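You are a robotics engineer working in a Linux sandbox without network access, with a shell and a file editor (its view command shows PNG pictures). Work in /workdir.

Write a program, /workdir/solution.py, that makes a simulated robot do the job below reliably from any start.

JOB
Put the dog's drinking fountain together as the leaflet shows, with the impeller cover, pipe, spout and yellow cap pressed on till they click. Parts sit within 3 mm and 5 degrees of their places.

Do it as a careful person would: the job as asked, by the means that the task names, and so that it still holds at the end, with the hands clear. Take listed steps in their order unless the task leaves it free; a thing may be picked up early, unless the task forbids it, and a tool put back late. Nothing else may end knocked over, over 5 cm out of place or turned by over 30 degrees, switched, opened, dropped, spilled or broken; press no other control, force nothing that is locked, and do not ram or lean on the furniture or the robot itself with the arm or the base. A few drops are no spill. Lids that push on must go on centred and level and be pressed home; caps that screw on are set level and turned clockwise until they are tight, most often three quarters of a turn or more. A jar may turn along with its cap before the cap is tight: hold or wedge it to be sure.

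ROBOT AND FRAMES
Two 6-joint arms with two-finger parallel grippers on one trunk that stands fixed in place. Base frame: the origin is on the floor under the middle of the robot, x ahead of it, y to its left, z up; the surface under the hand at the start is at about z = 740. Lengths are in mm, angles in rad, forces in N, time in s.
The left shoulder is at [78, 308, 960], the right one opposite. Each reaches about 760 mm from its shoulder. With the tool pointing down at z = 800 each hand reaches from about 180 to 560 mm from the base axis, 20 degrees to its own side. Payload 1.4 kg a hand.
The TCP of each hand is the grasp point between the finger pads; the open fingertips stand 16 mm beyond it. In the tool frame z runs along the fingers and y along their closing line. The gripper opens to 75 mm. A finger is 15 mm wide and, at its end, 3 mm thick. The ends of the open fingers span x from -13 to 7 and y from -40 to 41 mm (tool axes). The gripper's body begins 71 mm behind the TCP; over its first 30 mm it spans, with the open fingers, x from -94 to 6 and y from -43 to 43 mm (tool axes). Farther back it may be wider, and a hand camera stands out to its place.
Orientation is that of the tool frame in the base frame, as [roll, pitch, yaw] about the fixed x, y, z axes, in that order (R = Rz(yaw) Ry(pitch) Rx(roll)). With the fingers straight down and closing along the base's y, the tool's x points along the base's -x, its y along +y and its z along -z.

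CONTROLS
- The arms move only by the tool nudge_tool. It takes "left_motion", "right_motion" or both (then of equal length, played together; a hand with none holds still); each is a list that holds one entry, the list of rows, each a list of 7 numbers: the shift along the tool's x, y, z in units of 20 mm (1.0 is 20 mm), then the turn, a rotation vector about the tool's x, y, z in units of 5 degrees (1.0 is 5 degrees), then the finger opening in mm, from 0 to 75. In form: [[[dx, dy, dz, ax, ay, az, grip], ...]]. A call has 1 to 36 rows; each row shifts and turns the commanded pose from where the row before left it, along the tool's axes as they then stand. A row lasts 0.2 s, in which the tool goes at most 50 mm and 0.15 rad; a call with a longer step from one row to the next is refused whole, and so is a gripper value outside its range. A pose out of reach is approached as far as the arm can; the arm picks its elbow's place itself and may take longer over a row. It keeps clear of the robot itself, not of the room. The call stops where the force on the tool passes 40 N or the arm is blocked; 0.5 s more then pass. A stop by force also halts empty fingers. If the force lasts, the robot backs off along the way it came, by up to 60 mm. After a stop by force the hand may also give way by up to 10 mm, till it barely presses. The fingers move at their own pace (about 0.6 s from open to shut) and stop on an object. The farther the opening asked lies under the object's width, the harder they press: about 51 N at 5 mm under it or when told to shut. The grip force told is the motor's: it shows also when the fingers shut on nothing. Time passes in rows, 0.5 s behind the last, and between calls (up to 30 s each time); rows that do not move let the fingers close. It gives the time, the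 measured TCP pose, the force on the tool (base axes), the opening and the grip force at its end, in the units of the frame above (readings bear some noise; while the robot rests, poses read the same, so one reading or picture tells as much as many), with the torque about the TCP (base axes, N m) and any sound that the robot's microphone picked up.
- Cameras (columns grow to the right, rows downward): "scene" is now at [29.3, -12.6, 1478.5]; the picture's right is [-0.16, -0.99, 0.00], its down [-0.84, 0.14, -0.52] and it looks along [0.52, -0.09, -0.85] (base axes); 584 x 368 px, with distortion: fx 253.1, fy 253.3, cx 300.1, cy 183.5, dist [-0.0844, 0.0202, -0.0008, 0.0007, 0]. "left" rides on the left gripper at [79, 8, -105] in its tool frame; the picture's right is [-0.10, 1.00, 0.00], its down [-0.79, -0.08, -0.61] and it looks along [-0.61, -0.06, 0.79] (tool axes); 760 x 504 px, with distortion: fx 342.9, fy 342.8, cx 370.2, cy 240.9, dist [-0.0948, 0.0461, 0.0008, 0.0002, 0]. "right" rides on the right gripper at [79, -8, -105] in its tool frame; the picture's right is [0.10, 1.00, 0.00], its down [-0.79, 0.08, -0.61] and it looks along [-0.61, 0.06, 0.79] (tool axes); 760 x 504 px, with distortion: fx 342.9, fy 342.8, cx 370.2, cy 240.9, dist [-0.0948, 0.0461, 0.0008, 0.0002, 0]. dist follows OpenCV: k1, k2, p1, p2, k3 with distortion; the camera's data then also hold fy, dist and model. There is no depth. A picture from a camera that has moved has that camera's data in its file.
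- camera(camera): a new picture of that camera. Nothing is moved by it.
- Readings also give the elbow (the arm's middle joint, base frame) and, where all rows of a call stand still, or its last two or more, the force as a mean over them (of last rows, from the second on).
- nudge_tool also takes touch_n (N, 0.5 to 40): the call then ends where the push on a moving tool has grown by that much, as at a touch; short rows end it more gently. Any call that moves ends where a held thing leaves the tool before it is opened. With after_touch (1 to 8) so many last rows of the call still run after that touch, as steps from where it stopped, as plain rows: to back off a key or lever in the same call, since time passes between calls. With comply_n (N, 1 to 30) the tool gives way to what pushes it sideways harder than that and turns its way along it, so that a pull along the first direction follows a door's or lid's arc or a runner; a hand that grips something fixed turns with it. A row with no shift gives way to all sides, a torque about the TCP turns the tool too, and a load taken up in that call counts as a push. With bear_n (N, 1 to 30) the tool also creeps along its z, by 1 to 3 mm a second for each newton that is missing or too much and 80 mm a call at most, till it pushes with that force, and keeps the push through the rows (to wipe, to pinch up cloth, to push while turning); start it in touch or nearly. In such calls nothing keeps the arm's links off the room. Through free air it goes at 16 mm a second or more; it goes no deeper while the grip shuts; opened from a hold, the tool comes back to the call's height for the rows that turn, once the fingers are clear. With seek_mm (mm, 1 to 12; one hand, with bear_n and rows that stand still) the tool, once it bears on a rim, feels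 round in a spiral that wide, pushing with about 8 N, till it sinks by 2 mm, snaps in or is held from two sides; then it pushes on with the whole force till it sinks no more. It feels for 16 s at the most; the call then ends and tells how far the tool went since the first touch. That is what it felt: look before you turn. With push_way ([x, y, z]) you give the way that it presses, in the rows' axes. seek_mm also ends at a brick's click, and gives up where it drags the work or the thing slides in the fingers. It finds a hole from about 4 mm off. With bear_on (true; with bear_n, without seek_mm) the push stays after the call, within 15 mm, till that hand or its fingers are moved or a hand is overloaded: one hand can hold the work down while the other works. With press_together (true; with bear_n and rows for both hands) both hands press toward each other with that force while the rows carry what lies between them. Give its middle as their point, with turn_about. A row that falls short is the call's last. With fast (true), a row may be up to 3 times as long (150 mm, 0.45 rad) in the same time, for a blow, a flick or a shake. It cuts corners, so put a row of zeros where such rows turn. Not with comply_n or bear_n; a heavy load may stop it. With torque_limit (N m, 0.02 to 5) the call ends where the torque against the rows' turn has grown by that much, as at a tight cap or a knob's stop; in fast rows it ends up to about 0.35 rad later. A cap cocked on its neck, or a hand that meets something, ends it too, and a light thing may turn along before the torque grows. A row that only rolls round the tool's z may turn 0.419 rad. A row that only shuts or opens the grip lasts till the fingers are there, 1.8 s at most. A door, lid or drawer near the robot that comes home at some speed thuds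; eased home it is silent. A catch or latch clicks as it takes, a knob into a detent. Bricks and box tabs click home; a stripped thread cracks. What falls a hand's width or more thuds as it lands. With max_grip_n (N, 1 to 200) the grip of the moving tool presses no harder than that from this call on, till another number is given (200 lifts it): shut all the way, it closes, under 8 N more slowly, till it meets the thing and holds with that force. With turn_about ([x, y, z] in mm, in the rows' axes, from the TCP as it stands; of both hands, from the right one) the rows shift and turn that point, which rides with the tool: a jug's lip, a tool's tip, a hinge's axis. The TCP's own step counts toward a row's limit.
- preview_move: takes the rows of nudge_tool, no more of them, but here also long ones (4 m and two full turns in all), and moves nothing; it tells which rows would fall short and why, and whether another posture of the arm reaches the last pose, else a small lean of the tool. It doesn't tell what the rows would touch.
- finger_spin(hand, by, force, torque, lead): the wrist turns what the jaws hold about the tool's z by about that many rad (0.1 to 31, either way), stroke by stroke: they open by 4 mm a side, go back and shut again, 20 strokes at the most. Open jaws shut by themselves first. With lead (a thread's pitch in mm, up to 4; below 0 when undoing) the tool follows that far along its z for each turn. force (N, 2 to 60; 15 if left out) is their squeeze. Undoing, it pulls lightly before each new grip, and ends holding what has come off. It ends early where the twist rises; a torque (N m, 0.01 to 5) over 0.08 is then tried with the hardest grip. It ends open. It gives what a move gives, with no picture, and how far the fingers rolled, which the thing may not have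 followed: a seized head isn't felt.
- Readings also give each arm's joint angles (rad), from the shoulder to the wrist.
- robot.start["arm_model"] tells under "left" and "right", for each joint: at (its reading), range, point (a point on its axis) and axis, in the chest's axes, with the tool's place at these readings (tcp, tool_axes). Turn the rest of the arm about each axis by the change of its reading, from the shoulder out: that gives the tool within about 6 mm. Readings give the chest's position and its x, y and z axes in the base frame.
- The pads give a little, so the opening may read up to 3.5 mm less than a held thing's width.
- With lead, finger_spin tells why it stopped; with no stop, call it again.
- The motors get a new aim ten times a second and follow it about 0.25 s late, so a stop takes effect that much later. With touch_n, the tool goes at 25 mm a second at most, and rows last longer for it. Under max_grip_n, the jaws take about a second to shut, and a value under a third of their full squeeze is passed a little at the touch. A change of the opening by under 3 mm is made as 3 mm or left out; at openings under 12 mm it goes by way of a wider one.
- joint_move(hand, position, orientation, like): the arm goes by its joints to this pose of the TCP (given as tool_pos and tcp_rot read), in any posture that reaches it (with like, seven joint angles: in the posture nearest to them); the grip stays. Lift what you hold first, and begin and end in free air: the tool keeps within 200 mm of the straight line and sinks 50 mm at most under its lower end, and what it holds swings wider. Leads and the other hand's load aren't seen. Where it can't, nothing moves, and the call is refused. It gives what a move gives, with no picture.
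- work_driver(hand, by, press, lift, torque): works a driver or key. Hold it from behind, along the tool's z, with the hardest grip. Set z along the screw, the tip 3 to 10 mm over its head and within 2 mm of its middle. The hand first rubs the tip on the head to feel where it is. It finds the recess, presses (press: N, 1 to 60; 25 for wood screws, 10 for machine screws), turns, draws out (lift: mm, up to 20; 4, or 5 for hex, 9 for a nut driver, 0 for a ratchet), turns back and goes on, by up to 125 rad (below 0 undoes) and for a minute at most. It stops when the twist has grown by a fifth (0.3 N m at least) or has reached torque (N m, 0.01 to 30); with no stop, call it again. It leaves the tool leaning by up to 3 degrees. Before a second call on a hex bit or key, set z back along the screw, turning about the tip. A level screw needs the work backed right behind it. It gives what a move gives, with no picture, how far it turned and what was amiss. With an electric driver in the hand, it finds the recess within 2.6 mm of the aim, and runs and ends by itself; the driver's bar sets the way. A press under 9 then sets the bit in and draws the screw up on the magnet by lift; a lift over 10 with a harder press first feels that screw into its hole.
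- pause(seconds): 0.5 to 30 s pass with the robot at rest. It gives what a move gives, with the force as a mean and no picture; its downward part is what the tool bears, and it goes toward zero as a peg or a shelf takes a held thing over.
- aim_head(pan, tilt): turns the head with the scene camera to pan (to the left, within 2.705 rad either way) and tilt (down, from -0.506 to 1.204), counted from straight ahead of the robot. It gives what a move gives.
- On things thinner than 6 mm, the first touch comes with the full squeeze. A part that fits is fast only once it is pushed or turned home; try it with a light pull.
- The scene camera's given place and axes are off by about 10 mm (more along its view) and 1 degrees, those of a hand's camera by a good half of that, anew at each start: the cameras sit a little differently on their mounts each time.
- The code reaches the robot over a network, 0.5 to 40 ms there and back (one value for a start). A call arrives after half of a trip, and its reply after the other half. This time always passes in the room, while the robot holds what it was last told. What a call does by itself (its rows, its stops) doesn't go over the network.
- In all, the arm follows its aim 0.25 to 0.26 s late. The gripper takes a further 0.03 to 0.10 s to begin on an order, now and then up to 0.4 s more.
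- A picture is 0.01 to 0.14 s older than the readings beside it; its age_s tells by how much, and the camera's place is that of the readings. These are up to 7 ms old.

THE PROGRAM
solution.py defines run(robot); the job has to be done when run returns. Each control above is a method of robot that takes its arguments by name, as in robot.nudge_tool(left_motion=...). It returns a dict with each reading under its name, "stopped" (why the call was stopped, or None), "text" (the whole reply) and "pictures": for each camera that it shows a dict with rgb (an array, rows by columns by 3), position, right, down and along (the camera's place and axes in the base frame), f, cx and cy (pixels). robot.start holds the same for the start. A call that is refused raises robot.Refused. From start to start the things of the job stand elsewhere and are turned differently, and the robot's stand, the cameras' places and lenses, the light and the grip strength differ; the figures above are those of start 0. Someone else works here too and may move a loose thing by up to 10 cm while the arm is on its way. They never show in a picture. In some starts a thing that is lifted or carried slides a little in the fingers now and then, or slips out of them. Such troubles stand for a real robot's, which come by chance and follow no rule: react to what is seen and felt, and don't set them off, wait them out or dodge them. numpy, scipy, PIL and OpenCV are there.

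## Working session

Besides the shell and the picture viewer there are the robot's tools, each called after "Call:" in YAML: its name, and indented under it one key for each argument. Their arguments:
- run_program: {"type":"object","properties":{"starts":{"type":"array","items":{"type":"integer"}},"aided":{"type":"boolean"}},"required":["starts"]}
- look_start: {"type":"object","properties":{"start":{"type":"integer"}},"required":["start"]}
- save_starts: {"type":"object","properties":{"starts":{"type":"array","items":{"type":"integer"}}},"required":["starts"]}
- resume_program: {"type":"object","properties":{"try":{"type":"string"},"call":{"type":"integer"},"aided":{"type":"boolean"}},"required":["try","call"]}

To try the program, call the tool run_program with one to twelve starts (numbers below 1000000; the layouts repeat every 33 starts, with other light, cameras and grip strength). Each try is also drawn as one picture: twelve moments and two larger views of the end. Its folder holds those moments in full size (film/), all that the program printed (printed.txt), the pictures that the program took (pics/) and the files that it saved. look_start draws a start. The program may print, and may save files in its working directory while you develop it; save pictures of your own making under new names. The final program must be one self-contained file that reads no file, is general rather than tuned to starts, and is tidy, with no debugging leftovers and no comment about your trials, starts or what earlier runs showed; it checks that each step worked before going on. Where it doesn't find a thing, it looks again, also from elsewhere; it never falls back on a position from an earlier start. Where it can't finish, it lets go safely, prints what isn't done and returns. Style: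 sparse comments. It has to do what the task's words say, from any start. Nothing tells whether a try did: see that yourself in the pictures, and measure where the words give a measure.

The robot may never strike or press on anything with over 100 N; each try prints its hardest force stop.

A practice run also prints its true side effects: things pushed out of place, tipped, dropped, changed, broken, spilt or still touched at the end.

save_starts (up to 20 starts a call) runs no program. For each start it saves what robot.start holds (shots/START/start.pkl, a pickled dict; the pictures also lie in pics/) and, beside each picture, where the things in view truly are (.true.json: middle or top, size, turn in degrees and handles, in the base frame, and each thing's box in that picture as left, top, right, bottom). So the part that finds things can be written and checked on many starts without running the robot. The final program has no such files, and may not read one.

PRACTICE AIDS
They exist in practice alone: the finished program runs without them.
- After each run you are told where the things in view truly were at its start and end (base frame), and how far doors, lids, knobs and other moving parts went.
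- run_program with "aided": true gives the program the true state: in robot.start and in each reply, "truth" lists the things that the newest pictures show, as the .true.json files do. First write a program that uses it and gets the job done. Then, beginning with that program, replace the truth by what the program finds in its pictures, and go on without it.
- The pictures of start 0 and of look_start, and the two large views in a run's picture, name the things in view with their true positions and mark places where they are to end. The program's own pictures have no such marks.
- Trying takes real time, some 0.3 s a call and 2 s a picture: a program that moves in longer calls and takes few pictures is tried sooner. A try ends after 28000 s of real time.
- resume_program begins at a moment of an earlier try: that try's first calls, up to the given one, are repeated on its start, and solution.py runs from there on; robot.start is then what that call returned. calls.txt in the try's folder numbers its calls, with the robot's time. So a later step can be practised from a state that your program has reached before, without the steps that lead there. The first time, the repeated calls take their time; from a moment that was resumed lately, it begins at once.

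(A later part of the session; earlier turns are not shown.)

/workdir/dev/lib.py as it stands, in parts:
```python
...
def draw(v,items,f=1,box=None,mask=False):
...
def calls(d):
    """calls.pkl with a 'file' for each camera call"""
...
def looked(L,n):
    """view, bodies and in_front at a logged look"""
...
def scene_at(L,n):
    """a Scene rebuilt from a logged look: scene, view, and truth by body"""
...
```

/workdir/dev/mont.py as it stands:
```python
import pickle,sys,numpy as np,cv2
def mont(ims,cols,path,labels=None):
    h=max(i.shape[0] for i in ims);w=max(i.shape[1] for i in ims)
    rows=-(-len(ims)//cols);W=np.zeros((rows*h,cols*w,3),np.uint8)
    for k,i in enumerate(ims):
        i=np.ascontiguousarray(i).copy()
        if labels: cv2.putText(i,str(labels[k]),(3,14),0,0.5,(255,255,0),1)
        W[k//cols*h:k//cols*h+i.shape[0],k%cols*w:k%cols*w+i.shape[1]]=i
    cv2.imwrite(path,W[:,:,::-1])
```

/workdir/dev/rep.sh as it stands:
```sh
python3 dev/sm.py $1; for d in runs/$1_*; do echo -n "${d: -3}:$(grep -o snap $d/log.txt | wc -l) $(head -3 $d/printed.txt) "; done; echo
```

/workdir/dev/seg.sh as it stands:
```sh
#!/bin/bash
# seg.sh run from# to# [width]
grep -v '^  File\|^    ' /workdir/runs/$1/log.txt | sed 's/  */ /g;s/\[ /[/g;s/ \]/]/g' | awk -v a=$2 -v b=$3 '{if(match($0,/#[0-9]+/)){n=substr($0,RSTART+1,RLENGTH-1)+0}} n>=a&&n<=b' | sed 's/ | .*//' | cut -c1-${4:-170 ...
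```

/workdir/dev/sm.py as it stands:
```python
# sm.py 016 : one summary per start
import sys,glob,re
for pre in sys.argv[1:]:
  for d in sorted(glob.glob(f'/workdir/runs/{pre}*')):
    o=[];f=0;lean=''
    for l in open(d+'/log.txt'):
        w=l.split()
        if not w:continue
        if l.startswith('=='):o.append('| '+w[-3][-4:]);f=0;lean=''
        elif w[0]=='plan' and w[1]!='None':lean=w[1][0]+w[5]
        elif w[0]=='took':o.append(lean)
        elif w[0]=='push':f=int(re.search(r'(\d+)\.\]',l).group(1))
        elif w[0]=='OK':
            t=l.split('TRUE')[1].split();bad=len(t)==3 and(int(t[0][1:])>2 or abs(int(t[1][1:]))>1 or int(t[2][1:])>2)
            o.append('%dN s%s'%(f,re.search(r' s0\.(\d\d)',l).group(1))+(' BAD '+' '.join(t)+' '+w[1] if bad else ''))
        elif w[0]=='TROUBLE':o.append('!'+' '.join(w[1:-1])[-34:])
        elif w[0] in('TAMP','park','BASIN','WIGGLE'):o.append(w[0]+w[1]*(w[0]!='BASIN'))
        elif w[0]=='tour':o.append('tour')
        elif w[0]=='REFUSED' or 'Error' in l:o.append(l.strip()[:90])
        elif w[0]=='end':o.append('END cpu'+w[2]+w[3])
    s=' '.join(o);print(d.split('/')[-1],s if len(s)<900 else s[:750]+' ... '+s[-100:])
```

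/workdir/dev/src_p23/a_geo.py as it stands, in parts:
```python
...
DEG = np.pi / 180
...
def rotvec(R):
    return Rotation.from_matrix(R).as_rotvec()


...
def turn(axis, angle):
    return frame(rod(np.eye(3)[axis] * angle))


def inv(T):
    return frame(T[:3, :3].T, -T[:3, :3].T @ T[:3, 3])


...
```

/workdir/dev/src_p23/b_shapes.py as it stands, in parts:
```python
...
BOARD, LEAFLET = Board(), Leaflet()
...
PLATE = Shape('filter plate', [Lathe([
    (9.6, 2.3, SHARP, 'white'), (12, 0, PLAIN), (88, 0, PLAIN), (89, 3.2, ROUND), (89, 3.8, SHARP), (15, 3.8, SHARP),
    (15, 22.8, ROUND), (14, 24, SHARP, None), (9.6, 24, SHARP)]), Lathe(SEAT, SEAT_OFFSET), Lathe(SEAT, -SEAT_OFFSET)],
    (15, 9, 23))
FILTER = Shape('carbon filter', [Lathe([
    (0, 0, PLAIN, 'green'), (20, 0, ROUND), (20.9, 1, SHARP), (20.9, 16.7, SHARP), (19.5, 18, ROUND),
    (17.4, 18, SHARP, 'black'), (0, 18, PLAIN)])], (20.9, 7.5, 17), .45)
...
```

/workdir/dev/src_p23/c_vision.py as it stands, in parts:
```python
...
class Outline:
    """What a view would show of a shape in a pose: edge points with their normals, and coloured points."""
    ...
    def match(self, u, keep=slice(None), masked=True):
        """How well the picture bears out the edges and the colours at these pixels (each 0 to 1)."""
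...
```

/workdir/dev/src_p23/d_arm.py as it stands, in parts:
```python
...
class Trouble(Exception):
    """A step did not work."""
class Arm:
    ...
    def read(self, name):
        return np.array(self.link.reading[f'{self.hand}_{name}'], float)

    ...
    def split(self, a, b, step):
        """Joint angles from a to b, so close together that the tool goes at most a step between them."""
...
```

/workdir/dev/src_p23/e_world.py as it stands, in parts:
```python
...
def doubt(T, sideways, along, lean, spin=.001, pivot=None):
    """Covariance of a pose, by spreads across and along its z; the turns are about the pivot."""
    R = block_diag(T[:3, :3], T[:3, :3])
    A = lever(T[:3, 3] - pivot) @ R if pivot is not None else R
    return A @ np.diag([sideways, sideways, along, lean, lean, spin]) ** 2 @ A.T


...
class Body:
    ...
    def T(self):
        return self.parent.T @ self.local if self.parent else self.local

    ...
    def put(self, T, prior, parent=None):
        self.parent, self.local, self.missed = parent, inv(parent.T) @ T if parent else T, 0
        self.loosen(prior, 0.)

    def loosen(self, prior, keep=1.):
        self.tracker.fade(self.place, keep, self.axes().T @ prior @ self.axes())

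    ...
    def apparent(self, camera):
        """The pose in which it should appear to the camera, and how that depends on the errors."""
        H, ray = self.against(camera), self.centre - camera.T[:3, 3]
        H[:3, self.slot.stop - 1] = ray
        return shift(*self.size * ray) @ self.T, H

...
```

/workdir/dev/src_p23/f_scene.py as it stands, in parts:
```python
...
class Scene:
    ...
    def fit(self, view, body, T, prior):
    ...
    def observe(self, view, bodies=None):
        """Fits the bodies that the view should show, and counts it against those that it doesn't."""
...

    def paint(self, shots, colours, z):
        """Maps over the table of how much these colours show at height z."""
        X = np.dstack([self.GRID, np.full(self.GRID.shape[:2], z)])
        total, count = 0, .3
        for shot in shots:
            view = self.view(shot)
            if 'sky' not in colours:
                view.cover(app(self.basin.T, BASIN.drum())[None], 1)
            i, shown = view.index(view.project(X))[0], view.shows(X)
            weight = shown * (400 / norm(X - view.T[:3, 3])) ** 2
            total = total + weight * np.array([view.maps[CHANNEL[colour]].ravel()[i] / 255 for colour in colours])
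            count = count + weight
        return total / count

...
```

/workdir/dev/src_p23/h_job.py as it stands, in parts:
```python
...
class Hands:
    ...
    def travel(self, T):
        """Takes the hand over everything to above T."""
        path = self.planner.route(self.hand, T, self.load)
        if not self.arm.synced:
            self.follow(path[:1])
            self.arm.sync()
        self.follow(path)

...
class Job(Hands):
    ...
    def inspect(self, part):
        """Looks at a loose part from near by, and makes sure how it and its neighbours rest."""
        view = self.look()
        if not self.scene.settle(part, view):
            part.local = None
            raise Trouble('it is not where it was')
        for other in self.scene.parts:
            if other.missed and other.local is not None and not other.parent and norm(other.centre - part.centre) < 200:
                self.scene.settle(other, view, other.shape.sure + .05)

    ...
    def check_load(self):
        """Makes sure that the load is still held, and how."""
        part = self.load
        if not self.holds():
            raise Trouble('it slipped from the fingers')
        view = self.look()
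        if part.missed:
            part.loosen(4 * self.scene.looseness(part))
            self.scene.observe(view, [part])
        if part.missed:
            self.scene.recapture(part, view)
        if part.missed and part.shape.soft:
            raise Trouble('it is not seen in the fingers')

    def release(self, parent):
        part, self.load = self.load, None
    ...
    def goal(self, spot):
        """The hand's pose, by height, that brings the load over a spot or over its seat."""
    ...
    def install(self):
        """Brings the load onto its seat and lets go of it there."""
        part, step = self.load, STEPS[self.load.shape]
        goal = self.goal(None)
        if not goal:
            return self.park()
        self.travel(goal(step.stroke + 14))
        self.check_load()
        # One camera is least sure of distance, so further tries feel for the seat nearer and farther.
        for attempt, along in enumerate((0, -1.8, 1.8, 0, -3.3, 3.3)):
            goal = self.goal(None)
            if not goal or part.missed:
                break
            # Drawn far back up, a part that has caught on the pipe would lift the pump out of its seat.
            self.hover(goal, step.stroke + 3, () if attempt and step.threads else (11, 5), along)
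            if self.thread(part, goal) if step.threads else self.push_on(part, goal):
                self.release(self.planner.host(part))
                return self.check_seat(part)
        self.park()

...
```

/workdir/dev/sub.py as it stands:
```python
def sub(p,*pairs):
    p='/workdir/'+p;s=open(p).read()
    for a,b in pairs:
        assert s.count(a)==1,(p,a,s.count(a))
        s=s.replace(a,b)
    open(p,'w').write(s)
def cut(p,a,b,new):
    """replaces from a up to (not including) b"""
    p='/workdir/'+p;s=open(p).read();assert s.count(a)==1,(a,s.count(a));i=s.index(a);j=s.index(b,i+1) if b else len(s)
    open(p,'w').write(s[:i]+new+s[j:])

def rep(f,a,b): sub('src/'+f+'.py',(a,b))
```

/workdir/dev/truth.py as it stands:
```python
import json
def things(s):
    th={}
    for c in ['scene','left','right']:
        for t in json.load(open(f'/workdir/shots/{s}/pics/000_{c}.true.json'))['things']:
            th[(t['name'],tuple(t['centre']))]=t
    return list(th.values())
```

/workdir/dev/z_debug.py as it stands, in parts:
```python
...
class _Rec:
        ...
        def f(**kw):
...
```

```bash
cd /workdir && bash dev/rep.sh 054 | cut -c1-220; n=$(grep -m1 "== carbon" runs/054_start1016/log.txt | grep -o '#[0-9]*' | tr -d '#'); echo $n; bash dev/seg.sh 054_start1016 $((n-12)) $((n+105)) 130
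```

```text
054_start1013 tour | otor l14 17N s37 | ller !it has moved #61 l14 12N s71 | over l7 17N s67 | ring r0 r7 7N s82 | pipe l14 7N s80 | late l14 0N s77 | lter l7 12N s74 | lter l7 17N s75 | dish r0 0N s63 | pout r0 17N s73 
054_start1014 tour | otor r14 17N s40 | ller l14 12N s74 | over r14 12N s60 | ring r0 0N s84 | pipe l14 17N s72 | late l21 0N s74 | lter l7 17N s66 | lter r28 17N s59 | dish r0 0N s56 | pout r0 17N s75 | cap r0 BASIN BAS
054_start1015 tour | otor !it has moved #30 r28 17N s48 | ller l21 12N s65 | over l21 12N s71 | ring r0 0N s81 | pipe l21 7N s76 | late l28 7N s82 | lter l21 17N s80 | lter r21 17N s62 | dish r28 0N s63 | pout r7 17N s67
054_start1016 tour | otor r14 17N s34 | ller r7 12N s71 | over r21 12N s50 | ring r0 0N s78 | pipe r35 17N s73 | late l42 ! pose is now the measured one #190 !it has moved #205 l42 0N s41 | lter r28 park#344 r7 park#441 
054_start1017 tour | otor l14 17N s43 | ller l7 12N s87 | over l7 TAMP#112 17N s63 | ring r0 0N s81 | pipe l7 17N s81 | late l14 0N s79 | lter l21 17N s77 | lter l7 17N s76 | dish r0 TAMP#321 12N s53 | pout r21 17N s78 |
054_start1018 tour | otor r14 17N s42 | ller r14 park#69 !it has moved #85 r49 park#104 r7 12N s62 | over l42 7N s68 | ring l21 0N s80 | pipe l21 12N s76 | late l28 0N s72 | lter l21 17N s77 | lter r49 17N s53 | dish r14
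054_start1019 tour | otor l14 17N s42 | ller r14 12N s56 | over l7 17N s69 | ring r0 0N s79 | pipe l0 17N s71 | late l7 0N s77 | lter l14 17N s71 | lter l10 17N s78 | dish r7 0N s58 | pout r0 17N s71 | cap r0 17N s56 END
054_start1020 tour | otor r14 17N s36 | ller l21 12N s61 | over l21 12N s69 | ring r0 0N s82 | pipe l28 7N s74 | late l28 0N s76 | lter r28 17N s66 | lter l14 17N s72 | dish r7 0N s59 | pout r14 17N s70 | cap r7 17N s65 
054_start1021 tour | otor l14 17N s36 | ller l21 12N s67 | over l35 17N s57 | ring r14 0N s88 | pipe l21 7N s73 | late !it has moved #188 l35 0N s74 | lter l35 12N s45 | lter l7 17N s70 | dish r14 0N s59 | pout r10 17N s
054_start1022 tour | otor l28 17N s48 | ller l28 12N s63 | over r14 17N s68 | ring r0 0N s86 | pipe l28 17N s74 | late l35 0N s75 | lter l0 park#256 r7 17N s75 | lter l21 17N s70 | dish r35 0N s72 | pout r21 17N s84 | ca
054_start1023 tour | otor r14 17N s47 | ller r28 12N s73 | over r28 12N s66 | ring r7 0N s86 | pipe l42 ! pose is now the measured one #170 12N s72 | late l49 0N s61 | lter r28 12N s69 | lter r35 17N s65 | dish r21 0N s6
054_start1024 tour | otor r14 12N s55 | ller r21 12N s59 | over l35 TAMP#112 17N s66 | ring r14 ! pose is now the measured one #171 r42 7N s84 | pipe l35 12N s74 | late l42 0N s71 | lter l35 12N s66 | lter r35 12N s65 | 
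013:4  014:4  015:4  016:2 Stopped (carbon filter: it does not go home). Not put on: carbon filter, carbon filter, dish, spout, yellow cap 017:4  018:4  019:4  020:4  021:4  022:4  023:4  024:4  
253
 relax #241 t259 F[1.1 -0.8 0.4] w29.3 off[-1.4 0.7 23.4] tilt0.2
 look #242 t259 w29.3 plate [467.6 -156.7 840.5] t0.2 s0.37 seat[-0.2 -0.3 22.5]
 slid #244 t262 F[1.7 -0.7 -0.3] w29.3 off[-1.2 0.4 7.2] tilt0.1 miss [-1.2 0.4 0.2]
 relax #245 t262 F[-1.5 1.8 -1.] w29.3 off[-1.5 0.4 8.4] tilt0.2
 look #246 t262 w29.3 plate [466.8 -156.1 826.2] t0.1 s0.35 seat[-0.3 1.2 8.2]
 slid #248 t264 F[-2.9 3.1 -0.8] w29.3 off[0.2 -0.6 1.2] tilt0.4 miss [0.3 -0.4 2.6]
 relax #249 t265 F[0.8 -0.6 -1.7] w29.3 off[1.5 1. 2.6] tilt0.3
 look #250 t265 w29.3 plate [468. -155.9 820.1] t0.3 s0.42 seat[-0.3 0.3 2.1]
 release #250 t265
 look #253 t268 w38.3 plate [468. -156.1 818.6] t0.2 s0.41 seat[0. -0. 0.6]
 OK #253 t268 plate [468. -156.1 818.6] t0.2 s0.41 [0. -0. 0.6] 43/91 TRUE None
== carbon filter #253 t268
 plan right cost 1.2 lean 28 seat
 look #258 t280 w53.5 filter [355.5 184.7 759.] t0.6 s0.62
 settle filter [355.5 184.7 759.] t0.6 s0.62
 plan right cost 1.2 lean 28 seat
 look #260 t283 w53.5 filter [355.5 184.7 759.1] t0.5 s0.50
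 look #262 t284 w53.5 filter [355.5 184.7 759.1] t0.4 s0.44
 took #263 t285 w40.5
 look #265 t286 w40.5 filter [355.7 185.2 779.5] t0.3 s0.57
 look #268 t291 w40.5 filter [510.2 -188. 910.4] t0.7 s0.54 seat[1.3 0.6 91.2]
 look #270 t293 w40.5 filter [510.5 -188.5 840.3] t0.1 s0.52 seat[1.7 0.1 21.2]
 look #272 t294 w40.5 filter [509.7 -188.9 834.4] t0.0 s0.45 seat[0.8 -0.4 15.4]
 look #274 t295 w40.5 filter [509.2 -188.7 827.4] t0.0 s0.47 seat[0.4 -0.2 8.4]
 slid #275 t296 F[-0.5 -0.7 3.1] w40.5 off[2.6 0.8 5.3] tilt0.7 miss [2.3 0.8 6.7]
 push [-0. -0. -7.] #276 t298 F[-1.4 0. 9.6] w40.5 off[2.8 -0.2 3.9] tilt0.7
 push [-0. -0. -12.] #277 t299 F[-3.9 -0.2 13.5] w40.5 off[2.2 -0.3 2.8] tilt0.5
 push [-0. -0. -17.] #278 t300 F[-3.3 -1.2 17.3] w40.5 off[1.4 1.7 1.7] tilt0.7
 relax #279 t302 F[-3.3 -1.5 -0.1] w40.5 off[3.8 1.2 4.7] tilt1.4
 look #280 t302 w40.5 filter [511.8 -186.9 824.5] t1.0 s0.47 seat[2.6 1.3 5.6]
 look #282 t303 w40.5 filter [507. -188.2 837.2] t0.2 s0.49 seat[-2.3 0. 18.3]
 look #284 t304 w40.5 filter [508.2 -187.3 834.6] t0.3 s0.47 seat[-1.1 0.9 15.7]
 look #286 t305 w40.5 filter [507.3 -187.9 825.4] t0.1 s0.42 seat[-2.2 0.2 6.5]
 slid #287 t306 F[-0.9 -0.2 1.5] w40.5 off[1.2 1.4 5.] tilt0.5 miss [1. 1.4 6.5]
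 push [-0. -0. -7.] #288 t307 F[-1.4 -0.6 8.9] w40.5 off[0.6 1.7 3.9] tilt0.3
 push [-0. -0. -12.] #289 t308 F[-5.2 0.4 12.1] w40.5 off[-0.1 1.7 2.9] tilt0.2
 push [-0. -0. -17.] #290 t310 F[-2.2 0.1 18.1] w40.5 off[-0.4 1.4 1.9] tilt0.1
 relax #291 t311 F[1.7 0.8 0.5] w40.5 off[2.1 1.1 5.5] tilt0.9
 look #292 t311 w40.5 filter [511.3 -187. 824.6] t0.3 s0.43 seat[1.7 1. 5.8]
 look #294 t312 w40.5 filter [511.9 -187.3 838.5] t0.2 s0.47 seat[2.1 0.4 19.7]
 look #296 t313 w40.5 filter [513. -187.4 835.2] t0.5 s0.47 seat[3. 0.1 16.4]
 look #298 t314 w40.5 filter [510.5 -187.6 826.6] t0.3 s0.42 seat[0.5 -0.1 7.8]
 look #300 t315 w40.5 filter [511.7 -188.6 827.4] t0.0 s0.46 seat[1.7 -1. 8.6]
 slid #301 t317 F[0.7 -0.5 2.7] w40.5 off[4.1 1.3 5.2] tilt1.0 miss [3.8 1.2 6.6]
 push [-0. -0. -7.] #302 t318 F[-2.5 -0.2 6.5] w40.5 off[3.4 0.7 3.6] tilt0.7
 push [-0. -0. -12.] #303 t319 F[0. 1.1 12.9] w40.5 off[3. 1.2 3.] tilt0.7
 push [-0. -0. -17.] #304 t320 F[-1.5 -0.3 16.9] w40.5 off[2.4 0.1 1.8] tilt0.5
 relax #305 t322 F[0.3 0.5 0.8] w40.5 off[5.2 0.7 5.6] tilt1.2
 look #306 t322 w40.5 filter [514.7 -187.1 824.9] t0.5 s0.44 seat[4.1 -0.4 6.]
 look #308 t323 w40.5 filter [512.2 -188.2 837.6] t0.0 s0.49 seat[1.6 -1.9 18.7]
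 look #310 t324 w40.5 filter [511.1 -186.7 833.7] t0.3 s0.47 seat[0.6 -0.4 14.8]
 look #312 t325 w40.5 filter [510. -186.9 826.9] t0.3 s0.43 seat[-0.5 -0.5 8.]
 slid #313 t326 F[0.8 -0.2 3.1] w40.5 off[3.7 1.5 5.8] tilt0.8 miss [3.4 1.4 7.2]
 push [-0. -0. -7.] #314 t328 F[-2.1 0.9 8.7] w40.5 off[3.4 -0.1 4.3] tilt0.6
 relax #315 t329 F[1.9 1.1 0.1] w40.5 off[5.8 -0. 7.9] tilt1.1
 look #316 t329 w40.5 filter [514.9 -184.7 826.4] t0.5 s0.43 seat[3.9 1.4 7.5]
 look #318 t330 w40.5 filter [509.4 -186.6 839.9] t0.3 s0.50 seat[-1.4 -0.6 21.]
 look #320 t331 w40.5 filter [507.6 -184.8 831.5] t0.1 s0.46 seat[-3.2 1.3 12.6]
 look #322 t332 w40.5 filter [507.4 -185.2 828.1] t0.1 s0.43 seat[-3.4 1. 9.2]
 slid #323 t333 F[-4.6 -0.7 1.8] w40.5 off[1.2 1. 5.6] tilt0.5 miss [1.1 1. 7.]
 push [-0. -0. -7.] #324 t335 F[0.1 0.3 9.2] w40.5 off[0.7 1.7 4.7] tilt0.5
 push [-0. -0. -12.] #325 t336 F[-4. 0.6 14.2] w40.3 off[0.5 1.4 3.2] tilt0.4
 push [-0. -0. -17.] #326 t337 F[-1.4 1.7 18.8] w40.3 off[-0.1 1.5 2.3] tilt0.3
 relax #327 t338 F[-1.4 -0.8 0.7] w40.3 off[2. 1.3 6.] tilt0.8
 look #328 t338 w40.3 filter [512.8 -184.3 824.6] t0.5 s0.43 seat[1.8 1.9 5.6]
 look #330 t340 w40.3 filter [513.8 -186.1 838.7] t0.4 s0.53 seat[2.8 0.1 19.7]
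 look #332 t341 w40.3 filter [516. -185.9 836.8] t0.9 s0.49 seat[5.1 0.3 17.9]
 look #334 t342 w40.3 filter [512.8 -188.4 826.5] t0.3 s0.47 seat[1.7 -2.2 7.5]
 look #336 t343 w40.3 filter [512.8 -187. 827.8] t0.5 s0.48 seat[1.8 -1.6 8.9]
 look #338 t344 w40.3 filter [514.3 -186.7 828.4] t0.2 s0.42 seat[3.4 -1.3 9.4]
 slid #339 t345 F[-1.9 -1. 2.] w40.3 off[4. -0.6 5.2] tilt0.8 miss [3.7 -0.6 6.6]
 push [-0. -0. -7.] #340 t346 F[0.9 0.3 8.8] w40.3 off[3.5 -0.6 3.8] tilt0.8
 push [-0. -0. -12.] #341 t347 F[-3.2 0.5 11.8] w40.3 off[3.4 -2.6 2.7] tilt0.8
 push [-0. -0. -17.] #342 t349 F[-2.8 -1.3 16.7] w40.5 off[1.7 -0.8 1.2] tilt0.8
 relax #343 t350 F[-0.9 -0.2 -0.2] w40.5 off[5.1 -1.1 5.3] tilt1.7
 look #344 t350 w40.5 filter [515.3 -186.3 824.6] t0.5 s0.50 seat[4.3 -1.2 5.8]
 park #344 t350
 look #348 t356 w40.3 filter [427.2 -326.8 772.2] t0.4 s0.51
 slid #349 t357 F[-3.1 0.9 3.2] miss [1.1 -1.2 1.5]
 relax #350 t358 F[-1.4 1.2 -0.4]
 release #350 t358
 look #354 t361 w50.6 filter [429.5 -328.7 758.3] t0.1 s0.68
 settle filter [429.5 -328.7 758.3] t0.1 s0.68
 plan right cost 0.3 lean 7 seat
 look #357 t364 w53.5 filter [430.1 -328.6 757.8] t0.1 s0.78
 settle filter [430.1 -328.6 757.8] t0.1 s0.78
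 plan right cost 0.3 lean 7 seat
```

```bash
cd /workdir && bash dev/seg.sh 054_start1016 176 241 120 | grep -v "push\|slid\|relax" | head -50; cat > dev/t107.py <<'E'
from lib import *
L=calls(sys.argv[1]);ims=[];ns=list(map(int,sys.argv[2:]))
for n in ns:
    v,bs,front=looked(L,n);b=[b for b in bs if b.shape is PLATE][0]
    o=Outline(v,PLATE,b.A,[x for x in bs if x is not b and x.shape is not BOARD],front if b.how=='held' else None)
    print(n,b.how,'spin %.0f'%(np.arctan2(b.T[1,0],b.T[0,0])/DEG))
    ims.append(draw(v,[o],.8))
mont(ims,3,'out/a.png',ns)
E
OMP_NUM_THREADS=1 python3 dev/t107.py 054_start1016 253 268 280 $(grep -A40 "== filter plate" runs/054_start1016/log.txt | grep -o "look #[0-9]*" | tr -dc '0-9\n' | sed -n '1p;5p;9p')
```

```text
 look #176 t189 w16.6 pipe [466.9 -155.7 830.3] t0.3 s0.55 seat[-0.7 -0.3 0.1]
 release #176 t189
 look #179 t192 w25.6 pipe [467. -156.2 830.8] t0.3 s0.73 seat[-0.5 -0.3 0.5]
 OK #179 t192 pipe [467. -156.2 830.8] t0.3 s0.73 [-0.5 -0.3 0.5] 79/71 TRUE None
== filter plate #179 t192
 plan left cost 0.9 lean 42 seat
 look #182 t198 w42.1 plate [540.7 252.3 761.8] t0.3 s0.71
 settle plate [540.7 252.3 761.8] t0.3 s0.71
 plan left cost 0.9 lean 42 seat
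 look #184 t200 w42.1 plate [540.6 252.3 761.8] t0.3 s0.57
 look #186 t201 w42.1 plate [540.6 252.2 761.8] t0.3 s0.51
 took #187 t202 w29.2
 look #189 t203 w29.2 plate [536. 253.8 778.6] t1.9 s0.50
 #190 {'stopped': 'stopped in row 5 (left hand): the held thing left the tool; the commanded pose is now the measured on
 TROUBLE stopped in row 5 (left hand): the held thing left the tool; the commanded pose is now the measured one #190 t20
 look #198 t215 w41.8 plate [537.7 252.8 761.3] t0.2 s0.48
 settle plate [537.7 252.8 761.3] t0.2 s0.48
 plan left cost 1.3 lean 49 seat
 look #201 t219 w41.8 plate [537.7 252.8 761.3] t0.2 s0.48
 settle plate [537.7 252.8 761.3] t0.2 s0.48
 plan left cost 1.3 lean 49 seat
 look #203 t221 w41.8 plate [537.5 252.8 761.5] t0.1 s0.31
 look #205 t222 w41.8 plate [537.5 252.8 761.5] t0.1 s0.31 MISS1
 TROUBLE it has moved #205 t222
 look #210 t230 w41.8 plate [537.5 253. 761.4] t0.1 s0.46
 settle plate [537.5 253. 761.4] t0.1 s0.46
 plan left cost 1.3 lean 42 seat
 look #213 t233 w41.8 plate [537.5 252.8 761.4] t0.2 s0.36
 find plate [537.5 252.8 761.4] t0.2 s0.36
 settle plate [537.5 252.8 761.4] t0.2 s0.36
 plan left cost 1.2 lean 42 seat
 look #215 t237 w41.8 plate [537.5 252.6 761.1] t0.2 s0.30
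 look #217 t238 w41.8 plate [537.5 252.6 761.2] t0.2 s0.34
 took #218 t240 w29.0
 look #220 t241 w29.0 plate [532.4 253. 778.2] t1.2 s0.31
 look #223 t246 w29.0 plate [465. -157.4 905.] t1.3 s0.33 seat[-2.7 -0.6 87.1]
 look #225 t247 w29.0 plate [466.1 -154.2 889.4] t0.8 s0.32 seat[-1.7 2.6 71.4]
 look #227 t248 w29.0 plate [467.7 -155.9 880.6] t0.6 s0.34 seat[0. 0.9 62.6]
 look #229 t249 w28.8 plate [468.4 -155.4 880.6] t0.5 s0.33 seat[0.8 1.3 62.6]
 look #231 t250 w28.8 plate [466.9 -156.2 880.6] t0.4 s0.34 seat[-0.8 0.4 62.7]
 look #234 t252 w28.8 plate [466.9 -155.8 868.4] t0.3 s0.34 seat[-0.8 0.9 50.4]
 look #238 t256 w29.3 plate [466.5 -156.1 854.5] t0.1 s0.33 seat[-2.4 1.3 36.5]
253 seated spin -39
268 seated spin -38
280 seated spin -38
182 loose spin 139
198 loose spin 2
210 loose spin 1
```

View /workdir/out/a.png

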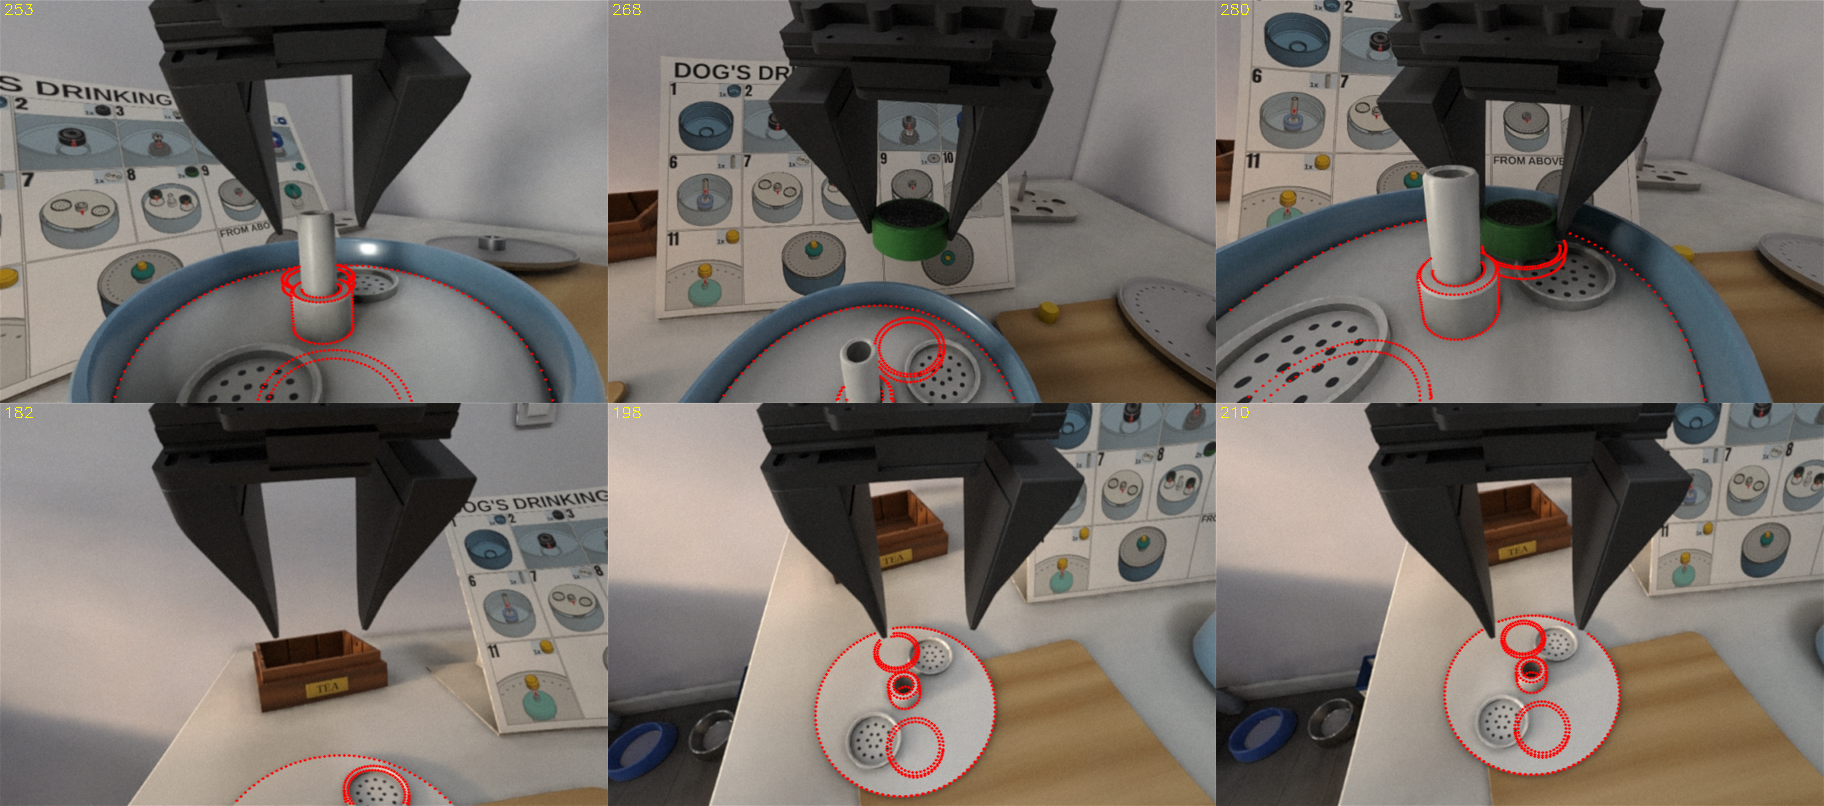

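```bash
cd /workdir && cat > dev/t108.py <<'E'
from lib import *
from multiprocessing import Pool
import re
def one(d):
    cv2.setNumThreads(1)
    L=calls(d);txt=open(d+'/log.txt').read().split('\n');ns=[];cur=None;nf=0;prev=''
    for i,l in enumerate(txt):
        if l.startswith('=='):
            cur=l.split()[2] if 'filter' in l else None
            nf+='carbon' in l;first=True
        m=re.match(r'  look #(\d+)',l)
        if m and cur=='plate' and txt[i+1].startswith((' settle',' find')):ns.append(('i',int(m[1])))
        if m and cur=='plate' and txt[i+1].startswith(' OK'):ns.append(('o',int(m[1])))
        if m and (cur=='plate' or cur=='filter' and nf==1) and 'seat[' in l and 'seat[' not in prev:ns.append((cur[0],int(m[1])))
        if m:prev=l
    o=[]
    for k,n in ns[:9]:
        sc,v,tr=scene_at(L,n);p=[b for b in sc.parts if b.shape is PLATE][0];T=p.apparent(sc.cameras[v.hand])[0]
        fits=[sc.fit(v,p,T@turn(2,a),doubt(T,1,1,.01,.15)) for a in np.arange(9)*np.pi/9]
        ev=np.array([f.count*(f.support-.35) for f in fits]);sp=np.array([(rotvec(T[:3,:3].T@f.T[:3,:3])[2]/DEG+90)%180-90 for f in fits])
        far=abs(sp)>8;j=np.flatnonzero(far)[ev[far].argmax()]
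        o.append('%s%d %.0f/%+.0f@%.0f'%(k,n,ev[0],ev[j]-ev[0],sp[j]))
    return d[-4:]+' '+' | '.join(o)
if __name__=='__main__':
    ds=sorted(sum((glob.glob(f'runs/{r}_*') for r in sys.argv[1:]),[]))
    with Pool(2) as p: print('\n'.join(p.map(one,ds)))
E
time OMP_NUM_THREADS=1 python3 dev/t108.py 054 051 048
```

```text
t320 i181 147/-103@58 | p190 205/-211@-78 | o218 248/-212@79 | f232 152/-143@-56
t321 i179 113/-60@-12 | p188 179/-151@40 | o220 186/-145@20 | f231 82/-79@-41
t322 i157 125/-62@-9 | p168 198/-178@-60 | o200 256/-226@61 | f211 193/-159@54
t323 i222 79/-46@-57 | p231 96/-91@20 | o259 158/-161@44 | f274 158/-110@-77
t324 i154 127/-64@-10 | i169 129/-18@14 | i171 78/+4@11 | p180 190/-168@-20 | o211 161/-136@-19 | f222 91/-78@-74
t325 i198 103/-50@9 | p210 190/-166@14 | o238 269/-226@61 | f251 195/-164@80
t326 i199 179/-118@-57 | p210 222/-220@-45 | o244 228/-210@-40 | f255 121/-95@-41
t327 i164 111/-56@-10 | p173 160/-145@-20 | o201 178/-150@-39 | f212 89/-64@56
t328 i159 111/-49@9 | p168 160/-146@-16 | o198 157/-128@-21 | f209 87/-64@60
t329 i159 86/-48@59 | p170 140/-128@-15 | o199 171/-138@-15 | f231 158/-126@55
t330 i176 16/+0@-20 | p185 183/-164@-38 | o214 171/-145@79 | f229 107/-89@58
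t331 i179 28/-4@-40 | p188 160/-127@16 | o212 224/-177@9 | f223 167/-154@59
t332 i280 38/-16@-60 | p290 116/-107@20 | o319 169/-131@16 | f332 123/-106@38
t333 i182 112/-48@9 | p192 182/-166@-15 | o216 207/-190@-43 | f231 94/-72@78
t334 i223 115/-53@11 | p233 186/-165@-16 | o265 159/-127@-20 | f278 114/-73@-13
t335 i218 39/-16@40 | p228 151/-126@-37 | o253 213/-159@-8 | f287 119/-83@43
t336 i201 79/-37@8 | p213 136/-125@78 | o234 239/-219@58 | f260 173/-136@80
t337 i192 132/-67@-17 | p205 181/-160@-16 | o237 181/-167@-20 | f250 111/-101@-60
t338 i189 84/-48@-61 | p199 132/-144@40 | f249 77/-76@41
t339 i287 117/-52@-12 | p299 145/-130@13 | o323 184/-152@-19 | f339 185/-163@-65
t340 i240 22/-0@-20 | p250 138/-114@13 | o283 235/-204@56 | f310 98/-81@57
t341 i205 78/-44@-18 | p218 142/-147@60 | o242 215/-192@51 | f261 108/-78@-61
t342 i221 111/-56@-20 | p231 122/-121@-17 | o261 157/-137@-20 | f274 109/-75@-9
t343 i206 59/-33@-81 | p216 118/-86@16 | o244 167/-140@-17 | f262 195/-152@-54
1013 i209 157/-107@59 | p219 200/-192@-80 | o251 249/-208@80 | f263 169/-142@-57
1014 i207 119/-67@20 | p217 153/-154@56 | o251 214/-175@60 | f264 79/-79@40
1015 i196 106/-67@12 | p209 218/-205@12 | f251 199/-164@78
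1016 i182 47/-24@-63 | i198 59/+97@-42 | i201 5/+9@-60 | i210 57/+94@-42 | i213 3/+46@-41 | p223 -8/+101@-36 | o253 28/+135@-32 | f268 -2/+99@-32 | f367 6/+145@-36
1017 i191 145/-81@-11 | p201 212/-182@-11 | o225 187/-150@-39 | f238 121/-105@-56
1018 i227 106/-64@-15 | p237 184/-163@60 | o267 240/-216@41 | f280 171/-156@81
1019 i183 167/-87@8 | p195 177/-181@-39 | o221 226/-195@-80 | f234 154/-102@-58
1020 i175 114/-53@-14 | p188 170/-153@-40 | o218 217/-204@-39 | f233 115/-103@55
1021 i186 94/-50@-14 | i193 -118/+19@43 | i196 79/-44@80 | p206 144/-126@-17 | o230 170/-141@-11 | f246 95/-75@78
1022 i204 85/-46@8 | p216 139/-117@-18 | o245 197/-179@-41 | f283 160/-139@60
1023 i179 9/+0@39 | p189 146/-147@-36 | o213 184/-162@78 | f233 99/-69@59
1024 i279 22/+1@-40 | p292 160/-134@15 | o320 245/-210@53 | f333 215/-154@84
real	0m34.846s
user	0m59.122s
sys	0m1.947s
```

```bash
cd /workdir/dev && cat > p24.py <<'E'
from sub import *
rep('f_scene', """    def paint(self, shots, colours, z):
""", """    def respin(self, view):
        \"\"\"Finds the empty filter plate's two seats anew, in case it has turned unnoticed; tells if it had.\"\"\"
        plate = next(part for part in self.parts if part.shape is PLATE)
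        if any(part.parent is plate for part in self.parts):
            return False
        T = plate.apparent(self.cameras[view.hand])[0]
        kept = self.fit(view, plate, T, doubt(T, 1, 1, .01, .01))
        fits = [self.fit(view, plate, T @ turn(2, a), doubt(T, 1, 1, .01, .15)) for a in np.arange(9) * np.pi / 9]
        fit = max(kept, *fits, key=lambda fit: fit.count * (fit.support - .35) + 30 * (fit is kept))
        if fit is kept or fit.support < .4:
            return False
        plate.local = plate.local @ turn(2, np.arctan2(*(inv(T) @ fit.T)[1::-1, 0]))
        plate.loosen(doubt(T, 0, 0, 0, .05))
        self.observe(view, [plate])
        return True

    def paint(self, shots, colours, z):
""")
rep('h_job', """            raise Trouble('it is not where it was')
""", """            raise Trouble('it is not where it was')
        if part.shape is PLATE:
            self.scene.respin(view)
""")
rep('h_job', """            raise Trouble('it is not seen in the fingers')
""", """            raise Trouble('it is not seen in the fingers')
        return view
""")
rep('h_job', """        self.travel(goal(step.stroke + 14))
        self.check_load()
""", """        self.travel(goal(step.stroke + 14))
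        view = self.check_load()
        if part.shape in (PLATE, FILTER) and self.scene.respin(view):
            return self.install()
""")
E
python3 p24.py && echo "_wrap(Scene, 'respin', lambda s, r, v: r and _say(' RESPIN', _now()))" > /tmp/l && sed -i "/^_wrap(Scene, 'follow_basin'/r /tmp/l" z_debug.py && cd .. && cat > dev/t109.py <<'E'
from t108 import *
def two(d):
    cv2.setNumThreads(1)
    L=calls(d);o=[]
    for n in [int(x) for x in re.findall(r'[iopf](\d+) ',one(d))]:
        sc,v,tr=scene_at(L,n);p=[b for b in sc.parts if b.shape is PLATE][0]
        for b in sc.parts:
            if b.shape is FILTER and b.how=='seated':b.put(b.T,np.eye(6)*1e-4,p)
        a=np.arctan2(p.T[1,0],p.T[0,0])/DEG
        if sc.respin(v):o.append('%d: %.0f->%.0f s%.2f again %s'%(n,a,np.arctan2(p.T[1,0],p.T[0,0])/DEG,p.seen,sc.respin(v)))
    return d[-4:]+' '+' | '.join(o) if o else ''
if __name__=='__main__':
    ds=sorted(sum((glob.glob(f'runs/{r}_*') for r in sys.argv[1:]),[]))
    with Pool(2) as p: print('\n'.join(filter(None,p.map(two,ds))))
E
OMP_NUM_THREADS=1 python3 dev/t109.py 054 051 048
```

```text
1016 198: 2->139 s0.68 again False | 210: 1->139 s0.67 again False | 213: 1->140 s0.70 again False | 223: -52->91 s0.52 again False | 253: -39->109 s0.71 again False | 268: -38->109 s0.78 again False | 367: -35->109 s0.71 again False
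```

```bash
cd /workdir && sed -i 's/            return self.install()/            return/' src/h_job.py && cp -r src dev/src_p24 && bash dev/build.sh && awk 'length > 120' src/*.py | wc -l
```

```text
2135 solution.py
0
```

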